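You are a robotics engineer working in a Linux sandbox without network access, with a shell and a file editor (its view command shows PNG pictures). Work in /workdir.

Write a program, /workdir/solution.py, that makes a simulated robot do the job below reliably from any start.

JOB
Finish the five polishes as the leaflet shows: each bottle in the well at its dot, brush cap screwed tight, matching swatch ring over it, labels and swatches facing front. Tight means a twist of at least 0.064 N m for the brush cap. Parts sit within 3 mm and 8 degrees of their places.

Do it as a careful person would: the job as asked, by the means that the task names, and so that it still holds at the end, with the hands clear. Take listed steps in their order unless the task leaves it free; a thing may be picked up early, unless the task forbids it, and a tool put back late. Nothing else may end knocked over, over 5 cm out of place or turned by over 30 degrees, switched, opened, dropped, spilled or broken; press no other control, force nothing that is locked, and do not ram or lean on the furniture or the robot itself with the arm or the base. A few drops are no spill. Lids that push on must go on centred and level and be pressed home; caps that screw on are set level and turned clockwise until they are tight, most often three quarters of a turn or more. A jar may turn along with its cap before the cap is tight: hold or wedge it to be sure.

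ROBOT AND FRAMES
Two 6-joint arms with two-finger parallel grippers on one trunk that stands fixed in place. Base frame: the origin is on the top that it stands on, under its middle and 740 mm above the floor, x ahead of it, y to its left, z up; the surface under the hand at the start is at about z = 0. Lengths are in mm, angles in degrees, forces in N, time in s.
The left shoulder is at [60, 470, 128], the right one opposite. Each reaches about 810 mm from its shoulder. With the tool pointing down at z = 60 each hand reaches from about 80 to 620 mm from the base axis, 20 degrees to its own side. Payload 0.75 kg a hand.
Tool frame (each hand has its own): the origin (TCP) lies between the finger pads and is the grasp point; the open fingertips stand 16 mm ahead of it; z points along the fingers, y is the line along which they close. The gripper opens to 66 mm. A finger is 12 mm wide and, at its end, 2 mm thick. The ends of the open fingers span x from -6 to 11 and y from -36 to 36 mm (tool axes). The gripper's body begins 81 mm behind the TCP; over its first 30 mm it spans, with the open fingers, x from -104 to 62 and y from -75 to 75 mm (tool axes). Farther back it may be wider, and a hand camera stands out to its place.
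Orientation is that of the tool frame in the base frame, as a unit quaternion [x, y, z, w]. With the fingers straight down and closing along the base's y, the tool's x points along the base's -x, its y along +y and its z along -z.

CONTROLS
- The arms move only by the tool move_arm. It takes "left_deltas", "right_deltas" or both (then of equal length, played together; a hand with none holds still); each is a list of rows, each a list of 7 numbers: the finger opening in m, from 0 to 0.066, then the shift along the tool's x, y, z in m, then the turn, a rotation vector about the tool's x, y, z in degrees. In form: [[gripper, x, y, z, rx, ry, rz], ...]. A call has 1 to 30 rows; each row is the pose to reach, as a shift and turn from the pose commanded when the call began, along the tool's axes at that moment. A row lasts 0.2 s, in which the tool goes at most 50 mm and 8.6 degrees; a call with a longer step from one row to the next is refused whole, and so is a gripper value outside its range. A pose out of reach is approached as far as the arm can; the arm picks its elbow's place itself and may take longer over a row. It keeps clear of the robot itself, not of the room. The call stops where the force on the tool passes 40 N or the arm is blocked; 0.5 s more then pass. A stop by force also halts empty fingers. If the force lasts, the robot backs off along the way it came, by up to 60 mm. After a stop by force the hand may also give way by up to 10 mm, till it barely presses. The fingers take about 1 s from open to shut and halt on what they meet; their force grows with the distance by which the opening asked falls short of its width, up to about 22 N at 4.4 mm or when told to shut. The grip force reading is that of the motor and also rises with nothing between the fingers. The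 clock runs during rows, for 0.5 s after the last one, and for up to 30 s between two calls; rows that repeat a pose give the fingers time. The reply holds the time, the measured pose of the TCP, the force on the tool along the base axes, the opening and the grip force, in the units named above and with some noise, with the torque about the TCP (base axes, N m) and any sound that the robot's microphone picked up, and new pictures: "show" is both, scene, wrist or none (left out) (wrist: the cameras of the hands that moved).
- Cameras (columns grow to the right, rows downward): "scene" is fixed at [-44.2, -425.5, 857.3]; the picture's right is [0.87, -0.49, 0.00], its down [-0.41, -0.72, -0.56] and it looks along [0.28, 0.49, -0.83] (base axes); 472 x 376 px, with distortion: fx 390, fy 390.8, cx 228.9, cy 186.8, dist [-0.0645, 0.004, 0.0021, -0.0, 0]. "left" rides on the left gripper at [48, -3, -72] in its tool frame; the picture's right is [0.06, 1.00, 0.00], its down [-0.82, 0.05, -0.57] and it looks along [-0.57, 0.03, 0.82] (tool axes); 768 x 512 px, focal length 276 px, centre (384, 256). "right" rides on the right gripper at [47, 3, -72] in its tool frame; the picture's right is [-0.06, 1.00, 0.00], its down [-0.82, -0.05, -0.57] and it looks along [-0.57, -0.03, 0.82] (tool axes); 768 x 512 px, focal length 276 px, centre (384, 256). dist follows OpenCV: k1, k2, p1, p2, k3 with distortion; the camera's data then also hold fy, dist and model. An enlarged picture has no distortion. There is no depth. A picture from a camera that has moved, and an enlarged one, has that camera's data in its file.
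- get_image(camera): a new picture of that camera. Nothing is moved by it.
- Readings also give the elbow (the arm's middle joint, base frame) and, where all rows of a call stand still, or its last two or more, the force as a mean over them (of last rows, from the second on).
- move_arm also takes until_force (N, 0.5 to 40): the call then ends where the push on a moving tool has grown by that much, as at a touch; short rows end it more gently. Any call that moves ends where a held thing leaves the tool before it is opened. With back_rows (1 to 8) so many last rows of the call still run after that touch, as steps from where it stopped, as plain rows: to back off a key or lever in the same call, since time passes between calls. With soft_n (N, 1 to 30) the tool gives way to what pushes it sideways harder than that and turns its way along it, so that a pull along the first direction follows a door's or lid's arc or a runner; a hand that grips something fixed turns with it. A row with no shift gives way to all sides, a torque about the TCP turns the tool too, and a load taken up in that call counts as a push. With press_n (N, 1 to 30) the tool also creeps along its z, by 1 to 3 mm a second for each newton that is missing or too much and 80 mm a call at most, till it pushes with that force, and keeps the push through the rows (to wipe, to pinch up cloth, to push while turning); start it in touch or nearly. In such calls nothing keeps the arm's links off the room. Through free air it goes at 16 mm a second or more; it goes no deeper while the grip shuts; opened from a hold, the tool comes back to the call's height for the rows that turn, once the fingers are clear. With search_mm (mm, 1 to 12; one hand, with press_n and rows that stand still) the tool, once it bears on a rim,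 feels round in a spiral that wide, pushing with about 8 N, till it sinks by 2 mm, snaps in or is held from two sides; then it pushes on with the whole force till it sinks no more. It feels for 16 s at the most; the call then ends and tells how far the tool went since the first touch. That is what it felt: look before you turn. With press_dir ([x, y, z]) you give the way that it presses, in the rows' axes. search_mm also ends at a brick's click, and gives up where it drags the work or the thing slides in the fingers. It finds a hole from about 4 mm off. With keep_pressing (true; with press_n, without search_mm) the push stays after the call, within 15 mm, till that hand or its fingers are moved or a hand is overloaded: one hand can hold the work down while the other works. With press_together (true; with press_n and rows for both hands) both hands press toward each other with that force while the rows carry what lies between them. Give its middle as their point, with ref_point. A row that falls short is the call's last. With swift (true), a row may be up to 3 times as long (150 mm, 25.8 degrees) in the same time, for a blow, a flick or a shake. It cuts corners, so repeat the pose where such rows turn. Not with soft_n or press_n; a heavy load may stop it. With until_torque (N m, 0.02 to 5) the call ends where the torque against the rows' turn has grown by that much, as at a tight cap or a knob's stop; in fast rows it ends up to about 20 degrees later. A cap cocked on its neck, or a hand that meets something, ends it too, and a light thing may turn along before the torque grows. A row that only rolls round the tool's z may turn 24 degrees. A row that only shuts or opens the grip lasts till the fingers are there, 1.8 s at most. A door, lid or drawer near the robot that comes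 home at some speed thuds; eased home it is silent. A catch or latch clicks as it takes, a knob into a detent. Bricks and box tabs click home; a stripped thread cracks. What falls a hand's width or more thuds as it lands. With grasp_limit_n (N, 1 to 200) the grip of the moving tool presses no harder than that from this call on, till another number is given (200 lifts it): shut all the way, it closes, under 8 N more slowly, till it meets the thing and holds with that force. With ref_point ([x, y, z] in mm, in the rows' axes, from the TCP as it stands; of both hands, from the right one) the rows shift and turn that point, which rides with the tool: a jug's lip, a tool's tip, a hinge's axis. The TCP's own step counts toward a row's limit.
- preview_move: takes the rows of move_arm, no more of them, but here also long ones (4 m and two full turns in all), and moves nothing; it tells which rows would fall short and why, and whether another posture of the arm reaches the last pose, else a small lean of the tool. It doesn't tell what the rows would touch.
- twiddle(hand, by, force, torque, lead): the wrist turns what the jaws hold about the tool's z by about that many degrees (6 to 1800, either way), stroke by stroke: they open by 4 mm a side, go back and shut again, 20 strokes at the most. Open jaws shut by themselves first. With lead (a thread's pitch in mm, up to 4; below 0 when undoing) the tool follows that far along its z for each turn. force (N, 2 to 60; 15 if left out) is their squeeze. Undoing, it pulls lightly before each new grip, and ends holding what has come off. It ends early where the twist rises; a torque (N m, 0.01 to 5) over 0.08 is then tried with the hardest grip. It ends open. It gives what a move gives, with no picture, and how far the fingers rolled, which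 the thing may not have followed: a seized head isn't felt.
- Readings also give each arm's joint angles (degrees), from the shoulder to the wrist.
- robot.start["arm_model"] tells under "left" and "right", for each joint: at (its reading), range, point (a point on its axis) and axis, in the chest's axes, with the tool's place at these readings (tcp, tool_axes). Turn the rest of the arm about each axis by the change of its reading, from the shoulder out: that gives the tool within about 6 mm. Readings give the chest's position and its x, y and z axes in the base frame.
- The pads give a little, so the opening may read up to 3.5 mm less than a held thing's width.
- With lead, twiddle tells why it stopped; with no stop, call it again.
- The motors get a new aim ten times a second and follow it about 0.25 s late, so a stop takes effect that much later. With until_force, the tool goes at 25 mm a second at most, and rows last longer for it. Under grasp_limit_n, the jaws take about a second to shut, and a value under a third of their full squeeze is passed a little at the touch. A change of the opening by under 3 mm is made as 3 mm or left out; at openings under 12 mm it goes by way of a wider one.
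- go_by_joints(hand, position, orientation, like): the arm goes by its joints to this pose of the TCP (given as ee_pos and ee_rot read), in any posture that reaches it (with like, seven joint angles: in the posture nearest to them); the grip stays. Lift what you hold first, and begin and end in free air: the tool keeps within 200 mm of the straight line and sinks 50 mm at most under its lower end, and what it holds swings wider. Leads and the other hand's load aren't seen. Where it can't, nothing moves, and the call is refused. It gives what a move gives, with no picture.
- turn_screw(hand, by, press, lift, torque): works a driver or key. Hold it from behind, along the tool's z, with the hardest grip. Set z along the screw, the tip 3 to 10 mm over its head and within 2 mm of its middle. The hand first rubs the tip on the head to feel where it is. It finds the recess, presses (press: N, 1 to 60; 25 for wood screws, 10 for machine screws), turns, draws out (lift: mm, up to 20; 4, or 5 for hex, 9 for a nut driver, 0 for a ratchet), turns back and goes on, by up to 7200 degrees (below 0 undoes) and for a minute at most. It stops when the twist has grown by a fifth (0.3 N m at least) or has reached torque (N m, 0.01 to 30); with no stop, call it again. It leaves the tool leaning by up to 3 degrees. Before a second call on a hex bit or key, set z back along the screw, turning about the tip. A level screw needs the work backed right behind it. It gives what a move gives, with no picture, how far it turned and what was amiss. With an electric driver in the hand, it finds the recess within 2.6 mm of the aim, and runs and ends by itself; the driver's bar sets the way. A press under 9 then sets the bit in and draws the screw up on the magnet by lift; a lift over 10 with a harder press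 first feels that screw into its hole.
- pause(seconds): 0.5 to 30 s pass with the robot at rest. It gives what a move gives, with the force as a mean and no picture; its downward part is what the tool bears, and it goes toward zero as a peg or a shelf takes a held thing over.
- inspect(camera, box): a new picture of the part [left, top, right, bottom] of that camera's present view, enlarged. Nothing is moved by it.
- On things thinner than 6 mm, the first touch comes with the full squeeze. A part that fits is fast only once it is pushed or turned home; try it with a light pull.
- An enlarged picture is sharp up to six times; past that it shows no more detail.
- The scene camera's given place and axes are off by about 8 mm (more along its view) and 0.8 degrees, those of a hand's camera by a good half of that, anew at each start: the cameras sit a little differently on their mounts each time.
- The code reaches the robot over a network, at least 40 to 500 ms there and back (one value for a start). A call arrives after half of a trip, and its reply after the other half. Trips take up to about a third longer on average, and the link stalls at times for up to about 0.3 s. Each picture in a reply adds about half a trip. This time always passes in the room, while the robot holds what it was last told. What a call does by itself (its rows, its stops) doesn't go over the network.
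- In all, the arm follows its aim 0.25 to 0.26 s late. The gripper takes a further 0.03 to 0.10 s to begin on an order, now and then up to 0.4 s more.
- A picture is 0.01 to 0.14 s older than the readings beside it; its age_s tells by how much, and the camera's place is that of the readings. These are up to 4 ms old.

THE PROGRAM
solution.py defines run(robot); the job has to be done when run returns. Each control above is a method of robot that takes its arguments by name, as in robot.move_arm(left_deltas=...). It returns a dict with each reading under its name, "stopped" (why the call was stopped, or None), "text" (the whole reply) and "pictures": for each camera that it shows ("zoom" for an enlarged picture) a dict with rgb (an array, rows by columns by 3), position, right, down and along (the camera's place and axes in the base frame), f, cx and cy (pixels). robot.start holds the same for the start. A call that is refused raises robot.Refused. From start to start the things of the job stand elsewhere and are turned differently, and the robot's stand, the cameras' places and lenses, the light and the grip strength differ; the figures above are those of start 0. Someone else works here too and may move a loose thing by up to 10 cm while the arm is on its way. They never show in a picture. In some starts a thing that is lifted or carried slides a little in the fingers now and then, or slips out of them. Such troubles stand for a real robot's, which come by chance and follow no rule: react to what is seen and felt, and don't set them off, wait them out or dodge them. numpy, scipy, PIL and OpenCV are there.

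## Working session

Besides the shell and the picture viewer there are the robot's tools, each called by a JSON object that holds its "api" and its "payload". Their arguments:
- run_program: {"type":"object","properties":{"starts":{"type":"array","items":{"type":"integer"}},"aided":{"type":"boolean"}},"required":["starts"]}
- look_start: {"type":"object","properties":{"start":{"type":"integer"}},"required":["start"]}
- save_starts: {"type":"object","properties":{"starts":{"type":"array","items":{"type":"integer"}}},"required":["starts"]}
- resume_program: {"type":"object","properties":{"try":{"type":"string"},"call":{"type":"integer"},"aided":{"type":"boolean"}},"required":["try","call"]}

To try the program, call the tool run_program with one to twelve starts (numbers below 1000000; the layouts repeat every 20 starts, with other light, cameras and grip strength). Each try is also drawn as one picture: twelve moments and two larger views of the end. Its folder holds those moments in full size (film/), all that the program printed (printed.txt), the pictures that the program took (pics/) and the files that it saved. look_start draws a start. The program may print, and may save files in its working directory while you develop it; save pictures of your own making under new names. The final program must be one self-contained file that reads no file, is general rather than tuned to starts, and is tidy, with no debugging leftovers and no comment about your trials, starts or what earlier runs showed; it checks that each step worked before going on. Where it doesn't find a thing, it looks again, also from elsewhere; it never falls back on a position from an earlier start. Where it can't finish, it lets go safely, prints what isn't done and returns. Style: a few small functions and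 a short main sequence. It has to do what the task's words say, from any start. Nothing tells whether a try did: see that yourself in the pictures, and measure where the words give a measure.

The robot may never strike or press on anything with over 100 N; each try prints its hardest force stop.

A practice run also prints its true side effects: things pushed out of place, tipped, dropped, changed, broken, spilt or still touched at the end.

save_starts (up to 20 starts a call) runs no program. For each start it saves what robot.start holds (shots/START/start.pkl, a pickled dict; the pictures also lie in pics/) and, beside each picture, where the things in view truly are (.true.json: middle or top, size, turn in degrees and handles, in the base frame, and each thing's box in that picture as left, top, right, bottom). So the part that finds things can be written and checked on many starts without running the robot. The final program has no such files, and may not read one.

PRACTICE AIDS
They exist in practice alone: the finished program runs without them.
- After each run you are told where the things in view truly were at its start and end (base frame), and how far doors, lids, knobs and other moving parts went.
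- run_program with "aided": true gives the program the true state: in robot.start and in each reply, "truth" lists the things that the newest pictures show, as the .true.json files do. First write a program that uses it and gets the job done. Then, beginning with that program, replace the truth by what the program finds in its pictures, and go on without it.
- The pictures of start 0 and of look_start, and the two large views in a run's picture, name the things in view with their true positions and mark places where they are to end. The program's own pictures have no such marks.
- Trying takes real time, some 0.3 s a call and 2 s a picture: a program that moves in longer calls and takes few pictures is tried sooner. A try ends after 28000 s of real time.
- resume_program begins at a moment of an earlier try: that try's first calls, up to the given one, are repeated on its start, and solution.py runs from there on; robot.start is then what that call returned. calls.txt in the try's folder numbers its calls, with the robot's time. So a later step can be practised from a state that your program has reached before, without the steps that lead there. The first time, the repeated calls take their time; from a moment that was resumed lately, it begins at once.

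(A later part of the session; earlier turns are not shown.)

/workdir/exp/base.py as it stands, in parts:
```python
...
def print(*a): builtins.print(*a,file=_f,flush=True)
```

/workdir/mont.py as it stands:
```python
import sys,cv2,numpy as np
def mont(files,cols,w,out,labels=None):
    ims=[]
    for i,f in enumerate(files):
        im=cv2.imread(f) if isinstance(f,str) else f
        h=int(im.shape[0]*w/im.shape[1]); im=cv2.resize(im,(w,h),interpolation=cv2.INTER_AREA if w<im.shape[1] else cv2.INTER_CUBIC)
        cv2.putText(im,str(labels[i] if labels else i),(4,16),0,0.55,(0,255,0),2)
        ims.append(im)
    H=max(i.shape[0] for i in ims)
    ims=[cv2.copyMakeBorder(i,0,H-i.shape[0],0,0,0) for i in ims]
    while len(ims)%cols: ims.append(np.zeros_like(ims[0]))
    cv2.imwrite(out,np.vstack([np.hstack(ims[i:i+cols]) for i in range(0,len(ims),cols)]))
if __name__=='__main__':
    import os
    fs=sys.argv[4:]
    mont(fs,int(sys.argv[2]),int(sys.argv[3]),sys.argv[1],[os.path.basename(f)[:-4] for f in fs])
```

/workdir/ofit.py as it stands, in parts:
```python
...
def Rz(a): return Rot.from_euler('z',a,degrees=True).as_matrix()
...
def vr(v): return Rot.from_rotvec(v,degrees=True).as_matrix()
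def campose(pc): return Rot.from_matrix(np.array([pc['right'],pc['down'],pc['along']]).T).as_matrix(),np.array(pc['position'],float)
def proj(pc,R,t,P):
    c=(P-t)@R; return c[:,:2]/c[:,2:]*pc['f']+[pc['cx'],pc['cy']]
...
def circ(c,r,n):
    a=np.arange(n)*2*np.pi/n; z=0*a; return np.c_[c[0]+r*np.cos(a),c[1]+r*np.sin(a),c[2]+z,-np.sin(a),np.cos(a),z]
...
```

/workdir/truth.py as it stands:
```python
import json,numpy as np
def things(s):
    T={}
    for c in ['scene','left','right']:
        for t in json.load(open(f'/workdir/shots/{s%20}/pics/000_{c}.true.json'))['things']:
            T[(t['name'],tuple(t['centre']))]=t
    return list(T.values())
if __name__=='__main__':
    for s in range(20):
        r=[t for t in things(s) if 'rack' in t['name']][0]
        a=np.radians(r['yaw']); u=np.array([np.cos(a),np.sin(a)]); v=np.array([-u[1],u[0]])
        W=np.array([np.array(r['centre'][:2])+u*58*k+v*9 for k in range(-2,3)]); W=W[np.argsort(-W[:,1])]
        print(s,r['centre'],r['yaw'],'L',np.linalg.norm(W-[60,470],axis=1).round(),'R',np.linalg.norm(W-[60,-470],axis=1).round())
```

```bash
cd /workdir; python3 -c "
from truth import things
import json
for t in things(2): print(json.dumps(t))
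"; ls runs/007_start5/pics runs/004_start2/pics; cat exp/e5.py | head -50
```

```text
{"name": "house color rack", "centre": [340.0, -64.0, 11.0], "size": [300.0, 77.0, 21.0], "yaw": -91.0, "tilt": 0, "foot_top_z": [0.0, 21.0], "box": [459, 103, 705, 175]}
{"name": "house polish bottle", "centre": [312.0, 348.0, 30.0], "size": [30.0, 30.0, 47.0], "yaw": -84.0, "tilt": 0, "foot_top_z": [6.0, 53.0]}
{"name": "house polish bottle", "centre": [328.0, 281.0, 30.0], "size": [30.0, 30.0, 47.0], "yaw": 111.0, "tilt": 0, "foot_top_z": [6.0, 53.0]}
{"name": "house polish bottle", "centre": [322.0, 201.0, 30.0], "size": [30.0, 30.0, 47.0], "yaw": -53.0, "tilt": 0, "foot_top_z": [6.0, 53.0], "box": [765, 108, 768, 126]}
{"name": "house polish bottle", "centre": [383.0, 314.0, 30.0], "size": [30.0, 30.0, 47.0], "yaw": -95.0, "tilt": 0, "foot_top_z": [6.0, 53.0]}
{"name": "house polish bottle", "centre": [382.0, 243.0, 30.0], "size": [30.0, 30.0, 47.0], "yaw": -81.0, "tilt": 0, "foot_top_z": [6.0, 53.0], "box": [762, 153, 768, 167]}
{"name": "swatch ring", "centre": [311.0, -268.0, 19.0], "size": [27.0, 31.0, 26.0], "yaw": -90.0, "tilt": 0, "foot_top_z": [6.0, 32.0], "box": [414, 118, 435, 143]}
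{"name": "swatch ring", "centre": [311.0, -314.0, 19.0], "size": [27.0, 31.0, 26.0], "yaw": -90.0, "tilt": 0, "foot_top_z": [6.0, 32.0], "box": [381, 121, 401, 146]}
{"name": "swatch ring", "centre": [311.0, -360.0, 19.0], "size": [27.0, 31.0, 26.0], "yaw": -90.0, "tilt": 0, "foot_top_z": [6.0, 32.0], "box": [348, 124, 368, 148]}
{"name": "swatch ring", "centre": [311.0, -406.0, 19.0], "size": [27.0, 31.0, 26.0], "yaw": -90.0, "tilt": 0, "foot_top_z": [6.0, 32.0], "box": [315, 126, 336, 151]}
{"name": "swatch ring", "centre": [311.0, -452.0, 19.0], "size": [27.0, 31.0, 26.0], "yaw": -90.0, "tilt": 0, "foot_top_z": [6.0, 32.0], "box": [282, 129, 304, 153]}
{"name": "brush cap", "centre": [380.0, -268.0, 41.0], "size": [18.0, 18.0, 62.0], "yaw": -90.0, "tilt": 0, "foot_top_z": [10.0, 72.0], "box": [420, 180, 436, 201]}
{"name": "brush cap", "centre": [380.0, -314.0, 41.0], "size": [18.0, 18.0, 62.0], "yaw": -90.0, "tilt": 0, "foot_top_z": [10.0, 72.0], "box": [388, 182, 402, 204]}
{"name": "brush cap", "centre": [380.0, -360.0, 41.0], "size": [18.0, 18.0, 62.0], "yaw": -90.0, "tilt": 0, "foot_top_z": [10.0, 72.0], "box": [355, 185, 369, 206]}
{"name": "brush cap", "centre": [411.0, -391.0, 15.0], "size": [18.0, 18.0, 62.0], "yaw": -99.0, "tilt": 91, "foot_top_z": [6.0, 24.0], "box": [326, 201, 366, 211]}
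{"name": "brush cap", "centre": [380.0, -452.0, 41.0], "size": [18.0, 18.0, 62.0], "yaw": -90.0, "tilt": 0, "foot_top_z": [10.0, 72.0], "box": [289, 189, 307, 204]}
runs/004_start2/pics:
000_left.json
000_left.png
000_right.json
000_right.png
000_scene.json
000_scene.png
004_right.json
004_right.png
009_right.json
009_right.png
010_zoom.json
010_zoom.png
057_right.json
057_right.png
061_right.json
061_right.png
065_right.json
065_right.png
066_zoom.json
066_zoom.png
071_right.json
071_right.png
074_right.json
074_right.png
075_zoom.json
075_zoom.png
078_right.json
078_right.png
080_right.json
080_right.png
084_left.json
084_left.png
087_left.json
087_left.png
091_left.json
091_left.png

runs/007_start5/pics:
000_left.json
000_left.png
000_right.json
000_right.png
000_scene.json
000_scene.png
003_right.json
003_right.png
007_right.json
007_right.png
010_right.json
010_right.png
014_right.json
014_right.png
015_zoom.json
015_zoom.png
019_right.json
019_right.png
023_right.json
023_right.png
024_zoom.json
024_zoom.png
028_right.json
028_right.png
029_zoom.json
029_zoom.png
035_right.json
035_right.png
036_zoom.json
036_zoom.png
040_right.json
040_right.png
043_right.json
043_right.png
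046_right.json
046_right.png
047_zoom.json
047_zoom.png
050_left.json
050_left.png
054_left.json
054_left.png
055_zoom.json
055_zoom.png
058_left.json
058_left.png
059_zoom.json
059_zoom.png
068_left.json
068_left.png
069_zoom.json
069_zoom.png
def run(robot):
    rng=np.random.default_rng(0); D=[]
    side='right'; R=Arm(robot,side); K=Kin(robot.start,side)
    for p0 in [np.array([300,-20,120.]),np.array([280,-330,130.])]:
        r=robot.go_by_joints(hand=side,position=list(p0),orientation=[0,1,0,0]); R.read(r)
        q0=K.ik(p0,DOWN,R.q[J]); cur=[p0,DOWN,q0]
        def play(qs,tag,**kw):
            rows=[]
            for q in qs:
                p,Q=K.fk(q); rows.append([0.066,*map(float,cur[1].T@(p-cur[0])/1e3),*map(float,rv(cur[1].T@Q))])
            r=robot.move_arm(right_deltas=rows,**kw); R.read(r); cur[:]=[p,Q,qs[-1]]
            qm=K.ik(R.p,R.R,R.q[J]); Jm=K.fk(qm,True)[2]
            F=np.array(r.get('right_mean force',R.F)); tau=Jm[:3].T@F*180/np.pi/1e3+Jm[3:].T@np.array(r['right_torque'])
            D.append(dict(tag=tag,p0=p0,cmd=qs[-1],q=qm,qr=R.q[J],tau=tau,p=R.p,t=r['t']))
        def ramp(d,n,tag,hold=0):
            q=cur[2]; play([q+d*(i+1)/n for i in range(n)]+[q+d]*hold,tag)
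        play([q0],'rest')
        S=np.array([1,1,-1,1,1,1.])
        for sg in (1,-1):
            ramp(sg*S*2.5,5,'pre')
            for k in range(10): ramp(sg*S*.06,1,'creep%d'%sg)
        for j in (1,2,0,3,4):
            e=np.eye(6)[j]
            for sg in (-1,1):
                ramp(sg*e*2.2,3,'one%d'%j)
                for k in range(3): ramp(sg*e*.12,1,'single%d'%j)
        for n in (1,4,12):
            for k in range(6):
                ramp((-1)**k*S*(2.2+rng.random(6)*.5)*(1 if n>1 else .8),n,'ramp%d'%n)
                if k<2: ramp(0*S,2,'wait')
    pickle.dump(D,open('log.pkl','wb'))
```

View /workdir/start0/pics/000_scene.png

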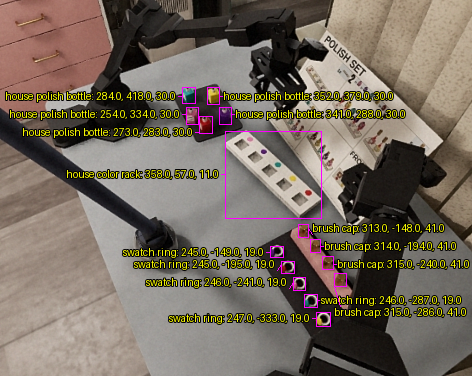

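```bash
cd /workdir; python3 mont.py view/a.png 3 640 runs/007_start5/pics/{015_zoom,024_zoom,029_zoom,036_zoom,047_zoom,055_zoom,059_zoom,069_zoom,068_left}.png; python3 mont.py view/b.png 3 640 runs/007_start5/pics/{003_right,007_right,010_right,014_right,023_right,028_right,035_right,040_right,043_right,046_right,050_left,054_left}.png
```

```text
(no output)
```

View /workdir/view/a.png

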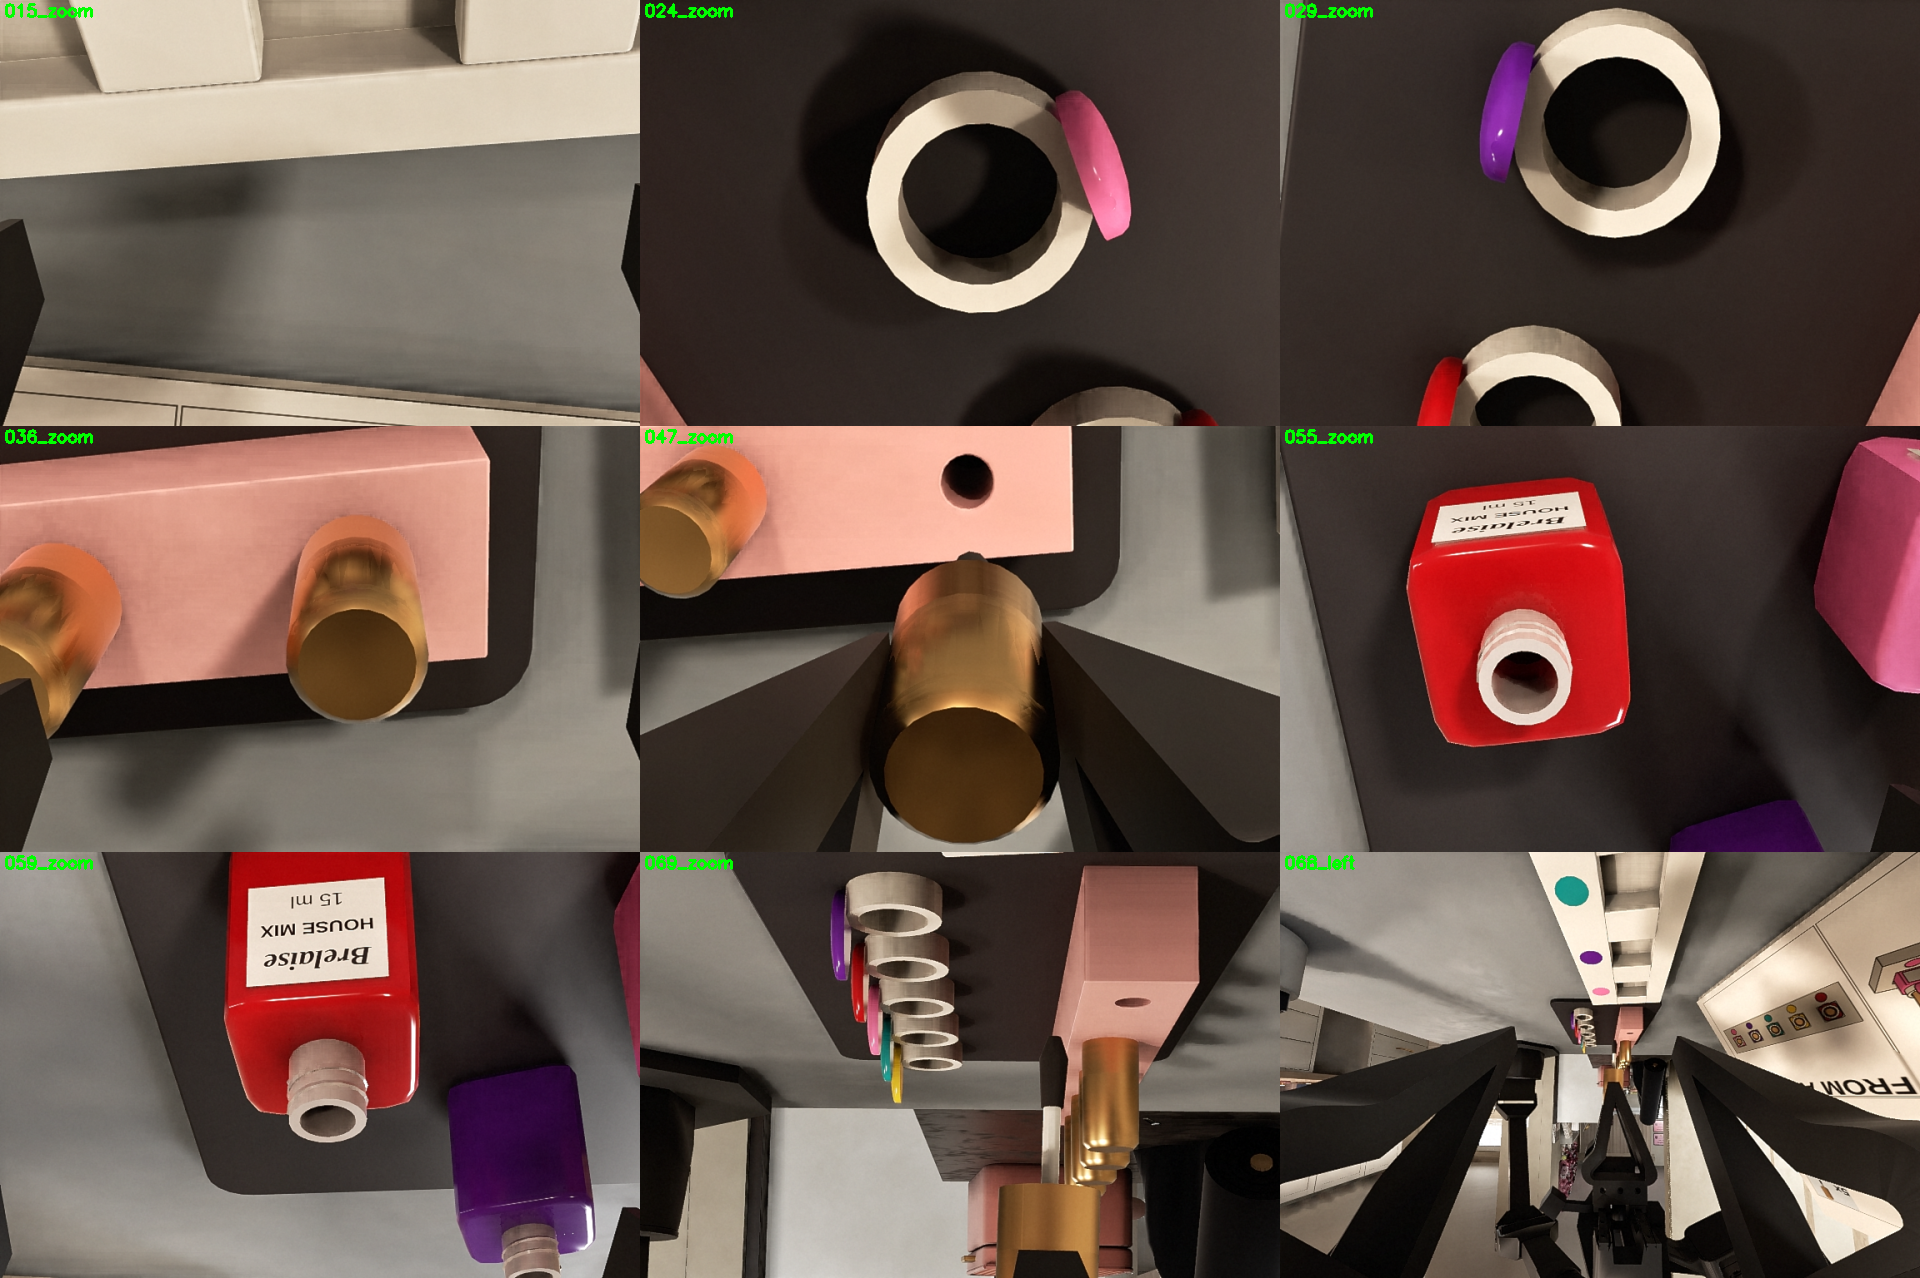

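View /workdir/view/b.png

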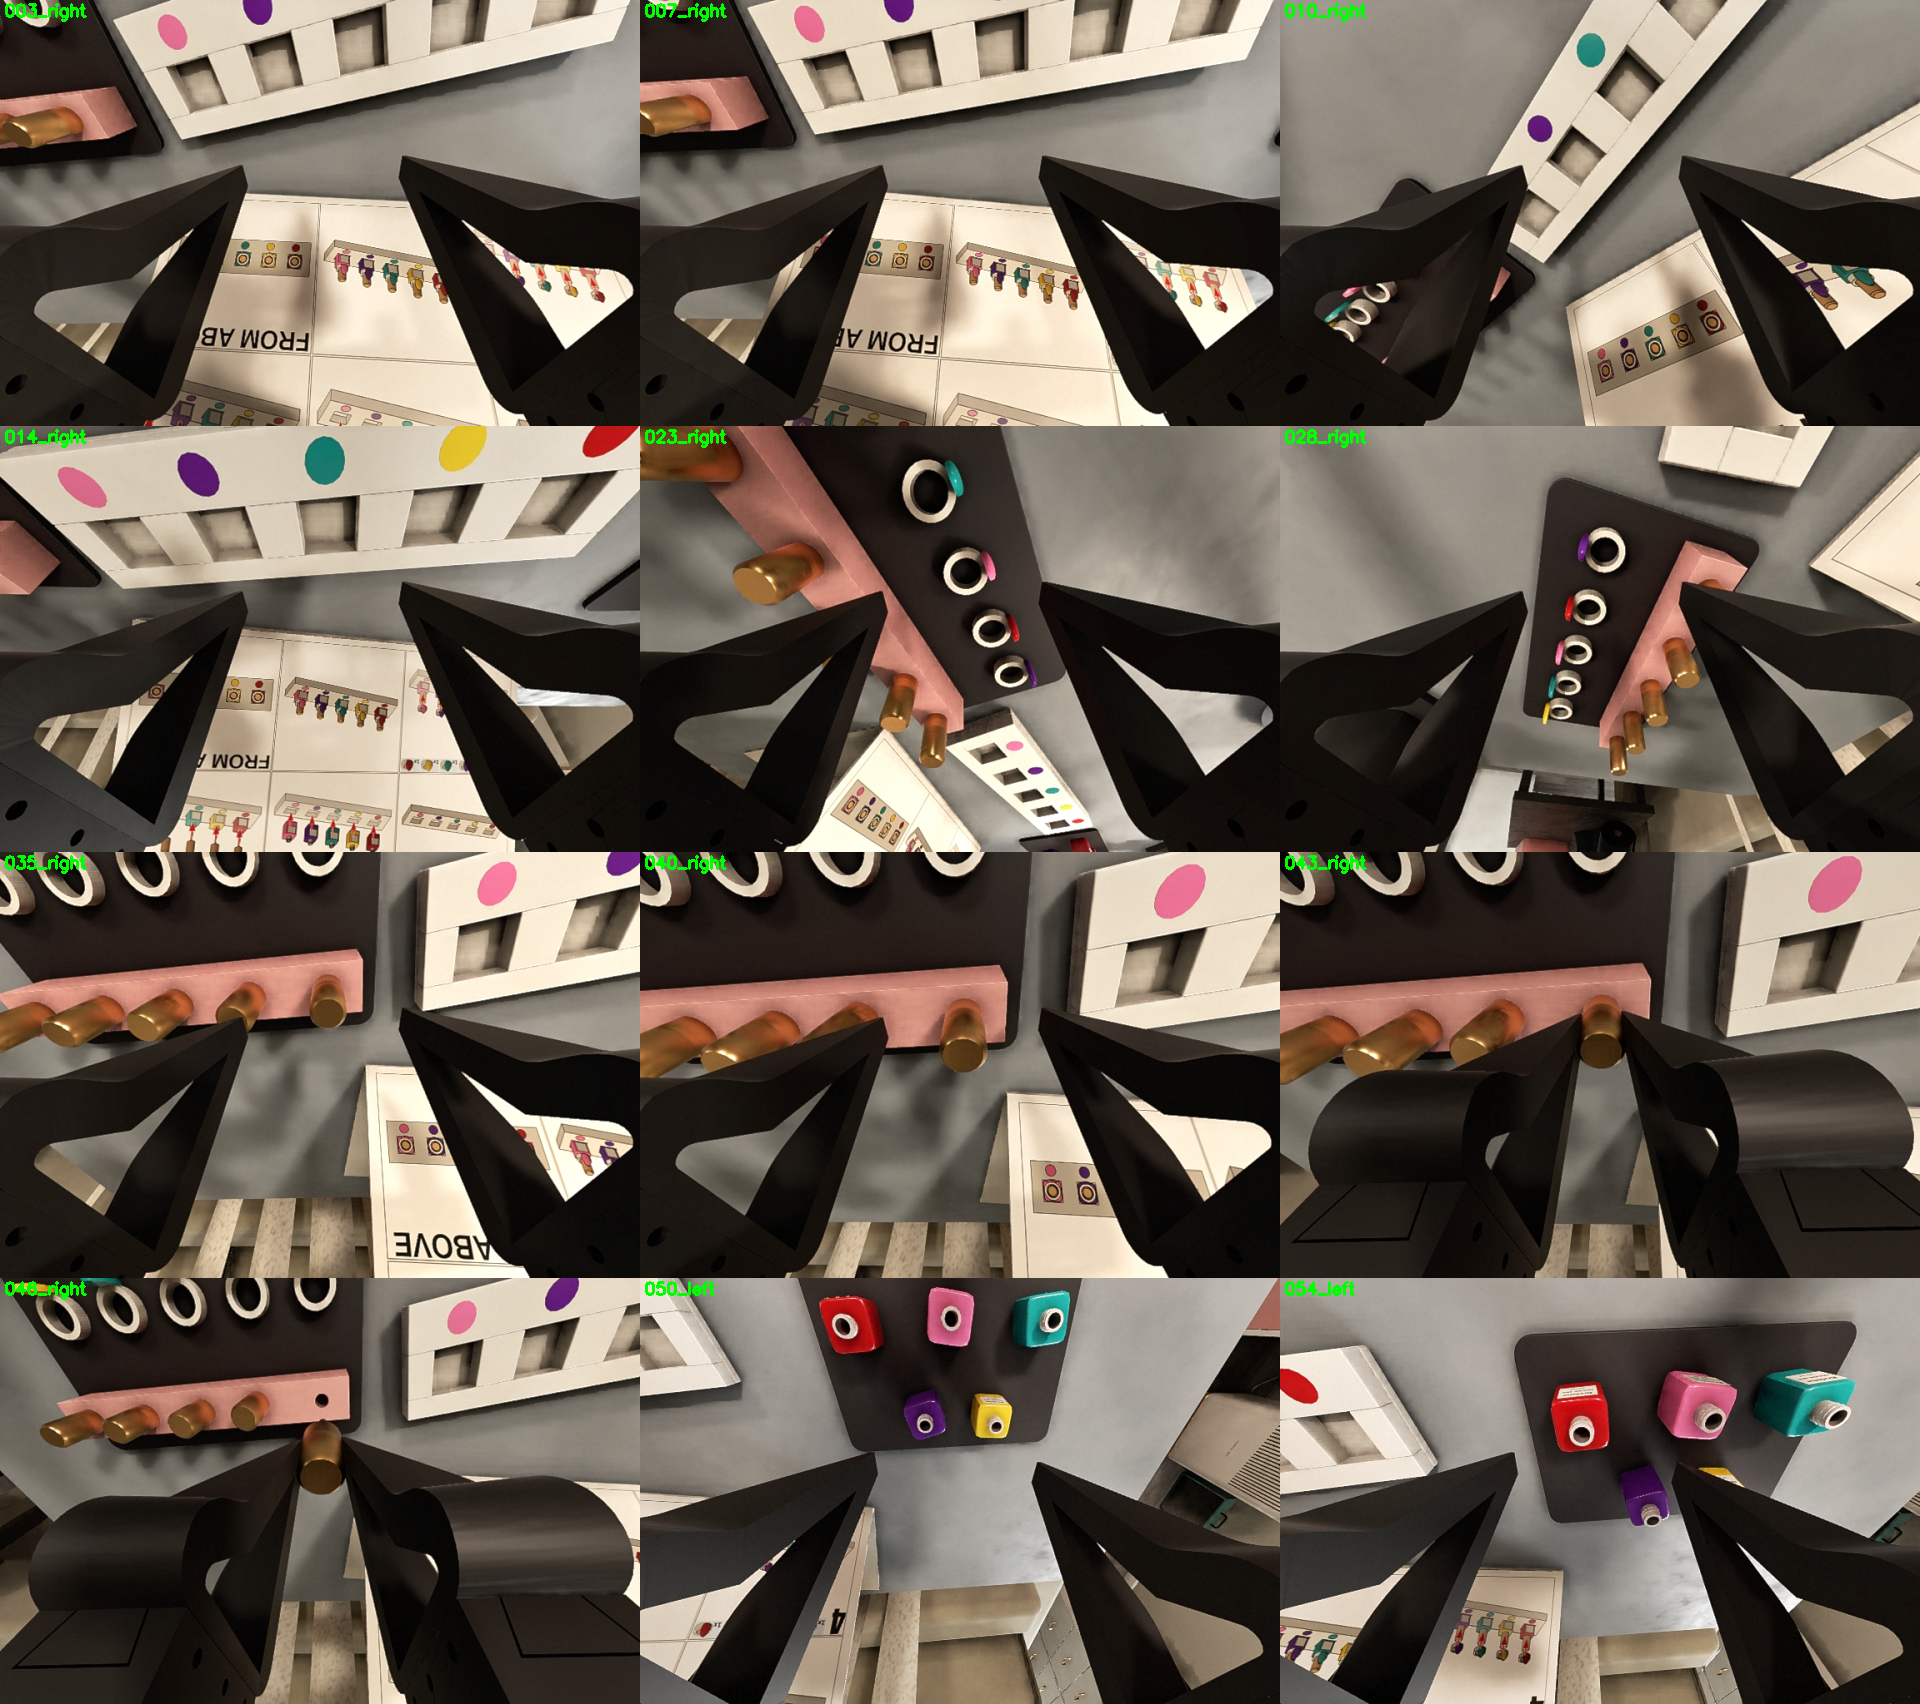

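```bash
cd /workdir; python3 -c "
import pickle,numpy as np
np.set_printoptions(precision=2,suppress=True,linewidth=170)
for d in ['007_start5','004_start2']:
  for i,e in enumerate(pickle.load(open(f'runs/{d}/log.pkl','rb'))):
    pc=e['pic']; print(d,i,e['side'],e['box'],e['p'],round(e['gap'],1),np.array(pc['along']),round(pc['f'],1),round(pc['cx'],1),round(pc['cy'],1))
print(pc.keys())
from truth import things
for t in things(5): print(t['name'],t['centre'],t['yaw'])
st=pickle.load(open('shots/5/start.pkl','rb')); print(st['arm_model']['right']); print(st.keys())
"
```

```text
007_start5 0 right None [351.3  19.3 132.4] 66.0 [ 0.58 -0.04 -0.81] 275.5 384.0 256.0
007_start5 1 right None [350.5  21.  130.5] 66.0 [ 0.58 -0.01 -0.81] 275.5 384.0 256.0
007_start5 2 right None [329.3  -0.2 108.8] 66.0 [ 0.24 -0.25 -0.94] 275.5 384.0 256.0
007_start5 3 right None [300.6  38.9  91. ] 66.0 [ 0.82  0.06 -0.57] 275.5 384.0 256.0
007_start5 4 right [284, 130, 484, 263] [300.6  38.9  91. ] 66.0 [ 0.82  0.06 -0.57] 1057.9 384.0 484.5
007_start5 5 right None [ 329.2 -263.3  161.5] 66.0 [ 0.57 -0.04 -0.82] 275.5 384.0 256.0
007_start5 6 right None [ 262.  -260.1   79.2] 66.0 [ 0.23  0.53 -0.82] 275.5 384.0 256.0
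007_start5 7 right [310, 130, 460, 230] [ 262.  -260.1   79.2] 66.0 [ 0.23  0.53 -0.82] 1410.5 378.9 645.1
007_start5 8 right None [ 259.  -167.   100.5] 66.0 [ 0.17 -0.55 -0.82] 275.5 384.0 256.0
007_start5 9 right [311, 120, 461, 220] [ 259.  -167.   100.5] 66.0 [ 0.17 -0.55 -0.82] 1410.5 373.8 696.3
007_start5 10 right None [ 330.6 -167.7  100.1] 66.0 [ 0.58 -0.03 -0.81] 275.5 384.0 256.0
007_start5 11 right [282, 119, 482, 253] [ 330.6 -167.7  100.1] 66.0 [ 0.58 -0.03 -0.81] 1052.6 391.6 523.5
007_start5 12 right None [ 328.8 -166.1   67.3] 65.5 [ 0.58 -0.03 -0.82] 275.5 384.0 256.0
007_start5 13 right None [ 330.4 -170.1   66.8] 16.6 [ 0.57 -0.04 -0.82] 275.5 384.0 256.0
007_start5 14 right None [ 329.4 -168.9  140.8] 16.6 [ 0.57 -0.04 -0.82] 275.5 384.0 256.0
007_start5 15 right [284, 130, 484, 263] [ 329.4 -168.9  140.8] 16.6 [ 0.57 -0.04 -0.82] 1057.9 384.0 484.5
007_start5 16 left None [321.2 360.4 169.5] 66.0 [ 0.58  0.04 -0.81] 275.5 384.0 256.0
007_start5 17 left None [277.7 303.   99.3] 66.0 [ 0.58  0.03 -0.82] 275.5 384.0 256.0
007_start5 18 left [286, 109, 486, 242] [277.7 303.   99.3] 66.0 [ 0.58  0.03 -0.82] 1057.9 376.3 565.1
007_start5 19 left None [229.8 304.1  99.3] 66.0 [ 0.91  0.04 -0.41] 275.5 384.0 256.0
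007_start5 20 left [282, 110, 482, 243] [229.8 304.1  99.3] 66.0 [ 0.91  0.04 -0.41] 1057.9 391.7 561.3
007_start5 21 left None [300.3  61.1 129.1] 66.0 [ 0.04 -1.   -0.07] 275.5 384.0 256.0
007_start5 22 left [304, 183, 454, 283] [300.3  61.1 129.1] 66.0 [ 0.04 -1.   -0.07] 1410.5 409.6 373.8
004_start2 0 right None [340.4 -62.6 202. ] 65.9 [ 0.58 -0.03 -0.81] 275.5 384.0 256.0
004_start2 1 right None [339.9 -64.2 106.6] 65.9 [ 0.57 -0.03 -0.82] 275.5 384.0 256.0
004_start2 2 right [284, 130, 484, 263] [339.9 -64.2 106.6] 65.9 [ 0.57 -0.03 -0.82] 1057.9 384.0 484.5
004_start2 3 right None [340.7 -63.8  60.2] 65.9 [ 0.58 -0.03 -0.81] 275.5 384.0 256.0
004_start2 4 right None [ 309.9 -360.6  130. ] 65.9 [ 0.58 -0.02 -0.82] 275.5 384.0 256.0
004_start2 5 right None [ 309.2 -359.4   68.5] 65.9 [ 0.57 -0.04 -0.82] 275.5 384.0 256.0
004_start2 6 right [309, 120, 459, 220] [ 309.2 -359.4   68.5] 65.9 [ 0.57 -0.04 -0.82] 1410.5 384.0 696.3
004_start2 7 right None [ 412.2 -391.3  131.1] 65.9 [ 0.03  0.57 -0.82] 275.5 384.0 256.0
004_start2 8 right None [ 412.3 -390.6  129.1] 65.9 [-0.58 -0.04 -0.82] 275.5 384.0 256.0
004_start2 9 right [284, 130, 484, 263] [ 412.3 -390.6  129.1] 65.9 [-0.58 -0.04 -0.82] 1057.9 384.0 484.5
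004_start2 10 right None [ 412.2 -390.2  129.1] 18.5 [-0.58 -0.05 -0.82] 275.5 384.0 256.0
004_start2 11 right None [ 412.2 -390.2  129.1] 0.0 [-0.58 -0.05 -0.82] 275.5 384.0 256.0
004_start2 12 left None [338.6 281.1 158.6] 65.9 [ 0.57  0.04 -0.82] 275.5 384.0 256.0
004_start2 13 left None [327.  280.   87.5] 65.9 [ 0.57  0.03 -0.82] 275.5 384.0 256.0
004_start2 14 left None [327.8 283.2  87.5] 65.9 [-0.04  0.58 -0.81] 275.5 384.0 256.0
dict_keys(['position', 'right', 'down', 'along', 'f', 'cx', 'cy', 'age_s', 'rgb'])
house color rack [300.0, 39.0, 11.0] -83.0
house polish bottle [271.0, 439.0, 30.0] -81.0
house polish bottle [272.0, 371.0, 30.0] -95.0
house polish bottle [278.0, 303.0, 30.0] -84.0
house polish bottle [343.0, 409.0, 30.0] -92.0
house polish bottle [342.0, 350.0, 30.0] 108.0
swatch ring [261.0, -168.0, 19.0] -90.0
swatch ring [261.0, -214.0, 19.0] -90.0
swatch ring [261.0, -260.0, 19.0] -90.0
swatch ring [261.0, -306.0, 19.0] -90.0
swatch ring [261.0, -352.0, 19.0] -90.0
brush cap [330.0, -168.0, 41.0] -90.0
brush cap [330.0, -214.0, 41.0] -90.0
brush cap [330.0, -260.0, 41.0] -90.0
brush cap [330.0, -306.0, 41.0] -90.0
brush cap [330.0, -352.0, 41.0] -90.0
{'at': [15.24, -2.01, 0.0, 81.52, -0.13, 101.31, 14.99], 'range': [[-175.0, 175.0], [-104.0, 70.0], [0.0, 0.0], [2.0, 178.0], [-175.0, 175.0], [-105.0, 126.0], [-175.0, 175.0]], 'point': [[60.0, -470.0, -48.0], [60.0, -470.0, 0.0], [60.0, -470.0, 0.0], [107.3, -457.1, 301.9], [297.0, -405.4, 338.4], [391.9, -379.6, 356.6], [390.5, -380.2, 251.8]], 'axis': [[0.0, 0.0, 1.0], [-0.2629, 0.9648, 0.0], [0.0, 0.0, 0.0], [-0.2629, 0.9648, 0.0], [0.9487, 0.2585, 0.1821], [-0.2625, 0.9649, -0.0022], [-0.0132, -0.0059, -0.9999]], 'slides': [False, False, False, False, False, False, False], 'tcp': [389.3, -380.7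, 156.8], 'tool_axes': [[-0.9999, -0.0031, 0.0124], [-0.0032, 1.0, -0.0058], [-0.0124, -0.0059, -0.9999]]}
dict_keys(['stopped', 'text', 't', 'left_ee_pos', 'left_ee_rot', 'left_force', 'left_torque', 'left_finger_gap', 'left_grip_force', 'left_joint angles', 'left_elbow', 'right_ee_pos', 'right_ee_rot', 'right_force', 'right_torque', 'right_finger_gap', 'right_grip_force', 'right_joint angles', 'right_elbow', 'chest position', 'chest axes', 'pictures', 'arm_model'])
```

```bash
cd /workdir; cat > m_shape.py <<'EOF'
from ofit import *
from mont import mont
from truth import things
CACHE={}; 
def sample(loop,n,key,length=None):
    if key not in CACHE:
        L=np.linalg.norm(np.roll(length if length is not None else loop,-1,0)-(length if length is not None else loop),axis=1); c=np.r_[0,np.cumsum(L)]
        s=(np.arange(n)+.5)/n*c[-1]; i=np.searchsorted(c,s)-1; CACHE[key]=(i,(s-c[i])/L[i])
    i,w=CACHE[key]; d=(np.roll(loop,-1,0)-loop)[i]
    return np.c_[loop[i]+d*w[:,None],d/np.linalg.norm(d,axis=1)[:,None]]
def outline(V,eye,n,key):
    d=V-eye; a=d.mean(0); a/=np.linalg.norm(a); u=np.cross(a,[.3,.5,.8]); u/=np.linalg.norm(u); uv=d@np.c_[u,np.cross(a,u)]/(d@a)[:,None]
    if key+('h',) not in CACHE: CACHE[key+('h',)]=cv2.convexHull((uv*1e3).astype('f4'),returnPoints=False).ravel()
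    h=CACHE[key+('h',)]; return sample(V[h],n,key,uv[h])
def hoop(r,z,n=48): return circ([0,0,z],r,n)[:,:3]
def sph(n=8):
    return np.array([[np.cos(a)*np.cos(b),np.sin(a)*np.cos(b),np.sin(b)] for a in (np.arange(4*n)+.5)*np.pi/2/n for b in (np.arange(2*n)+.5)*np.pi/2/n-np.pi/2])
S=sph(6)
def facing(E,eye,sg): return E[sg*((eye-E[:,:3])[:,:2]*E[:,:2]).sum(1)>0]
def ring(g,eye,key):
    lo=circ([0,0,0],g['ro'],48)
    if key+('f',) not in CACHE: CACHE[key+('f',)]=((eye-lo[:,:3])[:,:2]*lo[:,:2]).sum(1)>0
    return np.vstack([circ([0,0,g['rh']],g['ro'],48),circ([0,0,g['rh']],g['ri'],48),lo[CACHE[key+('f',)]],outline(S*[g['sa'],g['sb'],g['sc']]+[0,g['sy'],g['sz']],eye,40,key)])
def cap(g,eye,key):
    V=np.vstack([hoop(g['cr'],-g['ch']),hoop(g['cr'],-g['cc']),hoop(g['ct'],0)])
    return np.vstack([circ([0,0,0],g['ct'],40),outline(V,eye,80,key)])
def bottle(g,eye,key):
    V=S*g['br']+np.sign(S)*[g['bw']-g['br'],g['bw']-g['br'],g['bh']/2-g['br']]+[0,0,g['bh']/2]
    E=[outline(V,eye,100,key),circ([0,0,47],g['no'],40),circ([0,0,47],g['ni'],40)]
    if key+('f',) not in CACHE: CACHE[key+('f',)]=eye[1]<-22
    if CACHE[key+('f',)]: E.append(sample(np.array([[-g['lw'],-g['ly'],g['l0']],[g['lw'],-g['ly'],g['l0']],[g['lw'],-g['ly'],g['l1']],[-g['lw'],-g['ly'],g['l1']]]),48,key+('l',)))
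    return np.vstack(E)
def bundle(run,s,groups,kinds,g,fixed=(),reaches=(4,3,2,1.5,1,.7,.5,.5,.4,.4),out='view/a.png'):
    log=pickle.load(open(f'runs/{run}/log.pkl','rb')); O=[]
    for t in things(s):
        for nm,fn,z in kinds:
            if nm in t['name'] and t['tilt']<5: O.append(dict(fn=fn,p=np.r_[t['centre'][:2],z],yaw=t['yaw']))
    keys=[k for k in g if k not in fixed]; cams=[campose(log[gr[0]]['pic']) for gr in groups]
    imgs={i:cv2.GaussianBlur(log[i]['pic']['rgb'].astype('f4'),(0,0),.8) for gr in groups for i in gr}
    nc,no=6*len(groups),3*len(O); x=np.zeros(nc+no+len(keys)); sig=np.r_[([3]*3+[8]*3)*len(groups),[.25,.25,.5]*len(O),[1]*len(keys)]
    def pts(x,only=None):
        gg={**g,**{k:g[k]+v for k,v in zip(keys,x[nc+no:])}}; res={}
        for c,gr in enumerate(groups):
            R,t=vr(x[6*c:6*c+3])@cams[c][0],cams[c][1]+x[6*c+3:6*c+6]; E=[]
            for j,o in enumerate(O):
                y=x[nc+3*j:nc+3*j+3]; Q=Rz(o['yaw']+y[2]); p=o['p']+np.r_[y[:2],0]; e=o['fn'](gg,Q.T@(t-p),(c,j)); E.append(np.c_[e[:,:3]@Q.T+p,e[:,3:]@Q.T])
            E=np.vstack(E)
            for i in gr: pc=log[i]['pic']; uv=proj(pc,R,t,E[:,:3]); res[i]=(uv,proj(pc,R,t,E[:,:3]+E[:,3:]*.05)-uv,pc['f']/np.maximum((E[:,:3]-t)@R[:,2],1e-3))
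        return res,gg
    # coarse start: shift and turn each camera for the best edge score
    for c,gr in enumerate(groups):
        i=gr[0]; G=cv2.GaussianBlur(np.minimum(np.linalg.norm(np.dstack([cv2.Sobel(imgs[i],-1,1,0),cv2.Sobel(imgs[i],-1,0,1)]),axis=2),150),(0,0),1.2)
        CACHE.clear(); uv=pts(x)[0][i][0]; uv=uv[(uv>0).all(1)&(uv<[768,512]).all(1)]; m=uv.mean(0); best=[]
        for a in np.arange(-6,6.1,1):
          for sc in np.arange(.86,1.15,.02):
            w=(uv-m)@Rz(a)[:2,:2]*sc+m; d=np.mgrid[-44:45:2,-44:45:2].reshape(2,-1).T; X=(w[None,::3]+d[:,None]).astype('f4')
            v=cv2.remap(G,X[...,0],X[...,1],0).mean(1); best.append((v.max(),w+d[v.argmax()]))
        w=max(best,key=lambda b:b[0])[1]; u0=pts(x)[0][i][0]; ok=(u0>0).all(1)&(u0<[768,512]).all(1)
        def f(y): z=x.copy(); z[6*c:6*c+6]=y; return np.r_[(pts(z)[0][i][0][ok]-w).ravel()/5,y/sig[:6]]
        x[6*c:6*c+6]=least_squares(f,np.zeros(6),diff_step=None,max_nfev=6).x
    for it,reach in enumerate(reaches):
        CACHE.clear(); P,gg=pts(x); D=[pts(x+e*.01)[0] for e in np.eye(len(x))]; Js=[];ds=[];ws=[];sc=[]
        for i,(uv,T,k) in P.items():
            n=np.c_[T[:,1],-T[:,0]]; n/=np.linalg.norm(n,axis=1)[:,None]+1e-12; r=max(1.5,reach*np.median(k[k<30]))
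            s_=np.arange(-r,r+.01,.5); X=(uv[:,None]+s_[None,:,None]*n[:,None]).astype('f4'); v=cv2.remap(imgs[i],X[...,0],X[...,1],1)
            gr=np.linalg.norm(v[:,2:]-v[:,:-2],axis=2); kk=np.clip(gr.argmax(1),1,gr.shape[1]-2); ii=np.arange(len(kk)); a,b,c=gr[ii,kk-1],gr[ii,kk],gr[ii,kk+1]
            d=s_[kk+1]+.5*np.clip((a-c)/(2*(a-2*b+c)-1e-9),-1,1); ok=(b>6)&(b>=a)&(b>=c)&(uv>r).all(1)&(uv<np.array([767,511])-r).all(1)&(k<100)
            Js.append(np.array([((q[i][0]-uv)*n).sum(1)*100 for q in D]).T[ok]); ds.append(d[ok]); sc.append(np.full(ok.sum(),r/3))
        Jm,d,sc=np.vstack(Js),np.concatenate(ds),np.concatenate(sc); dx=0*x; sg=sig.copy()
        if it<2: sg[nc+no:]=.01
        for _ in range(6):
            w=1/(1+((d-Jm@dx)/sc)**2)**2/4; A=(Jm.T*w)@Jm+np.diag(1/sg**2); dx=np.linalg.solve(A,(Jm.T*w)@d-x/sg**2)
        x+=dx
    CACHE.clear(); P,gg=pts(x); print({k:round(float(v),2) for k,v in gg.items()}); print('sd',np.sqrt(np.diag(np.linalg.inv(A)))[nc+no:]); print(x[:nc].reshape(-1,6),x[nc:nc+no])
    ims=[]
    for i,(uv,_,k) in P.items():
        im=log[i]['pic']['rgb'][...,::-1].copy()
        for u in uv[(np.abs(uv)<2000).all(1)]: cv2.circle(im,tuple(int(a*8) for a in u),10 if log[i]['box'] else 4,(0,255,0),-1,cv2.LINE_AA,3)
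        ims.append(im)
    mont(ims,2,768,out)
if __name__=='__main__':
    bundle('007_start5',5,[(6,7),(8,9)],[('ring',ring,6)],dict(ro=13.5,ri=9.7,rh=10,sa=9,sb=2.3,sc=12,sy=-15,sz=14),out='view/a.png')
    bundle('007_start5',5,[(17,18),(19,20)],[('bottle',bottle,6)],dict(bw=15,br=3,bh=35,no=6.5,ni=4.5,lw=11,ly=15.2,l0=7,l1=28),out='view/b.png')
EOF
time python3 m_shape.py
```

```text
{'ro': 13.5, 'ri': 9.76, 'rh': 9.18, 'sa': 8.13, 'sb': 2.55, 'sc': 12.4, 'sy': -14.8, 'sz': 11.59}
sd [0.04 0.03 0.18 0.2  0.04 0.69 0.07 0.36]
[[-1.33 -0.14 -1.24  0.64  1.99  2.42]
 [-2.44 -0.32 -1.42  0.73 -1.95 -0.96]] [-0.09  0.01 -0.05  0.03 -0.02  0.02  0.18  0.07  0.06 -0.14 -0.07  0.01  0.01  0.01  0.01]
{'bw': 14.71, 'br': 3.11, 'bh': 35.94, 'no': 5.25, 'ni': 5.23, 'lw': 10.89, 'ly': 14.35, 'l0': 8.0, 'l1': 27.79}
sd [0.05 0.23 0.17 0.05 0.05 0.07 0.13 0.52 0.2 ]
[[ 5.97 -2.   -2.79 -0.06  0.95 -8.79]
 [ 2.73 -3.65 -2.65  7.2   0.59 -6.21]] [-0.    0.01  0.   -0.17 -0.07 -0.12  0.25  0.1  -0.17  0.06 -0.01 -0.   -0.15 -0.04 -0.23]
real	0m12.032s
user	0m14.226s
sys	0m0.669s
```

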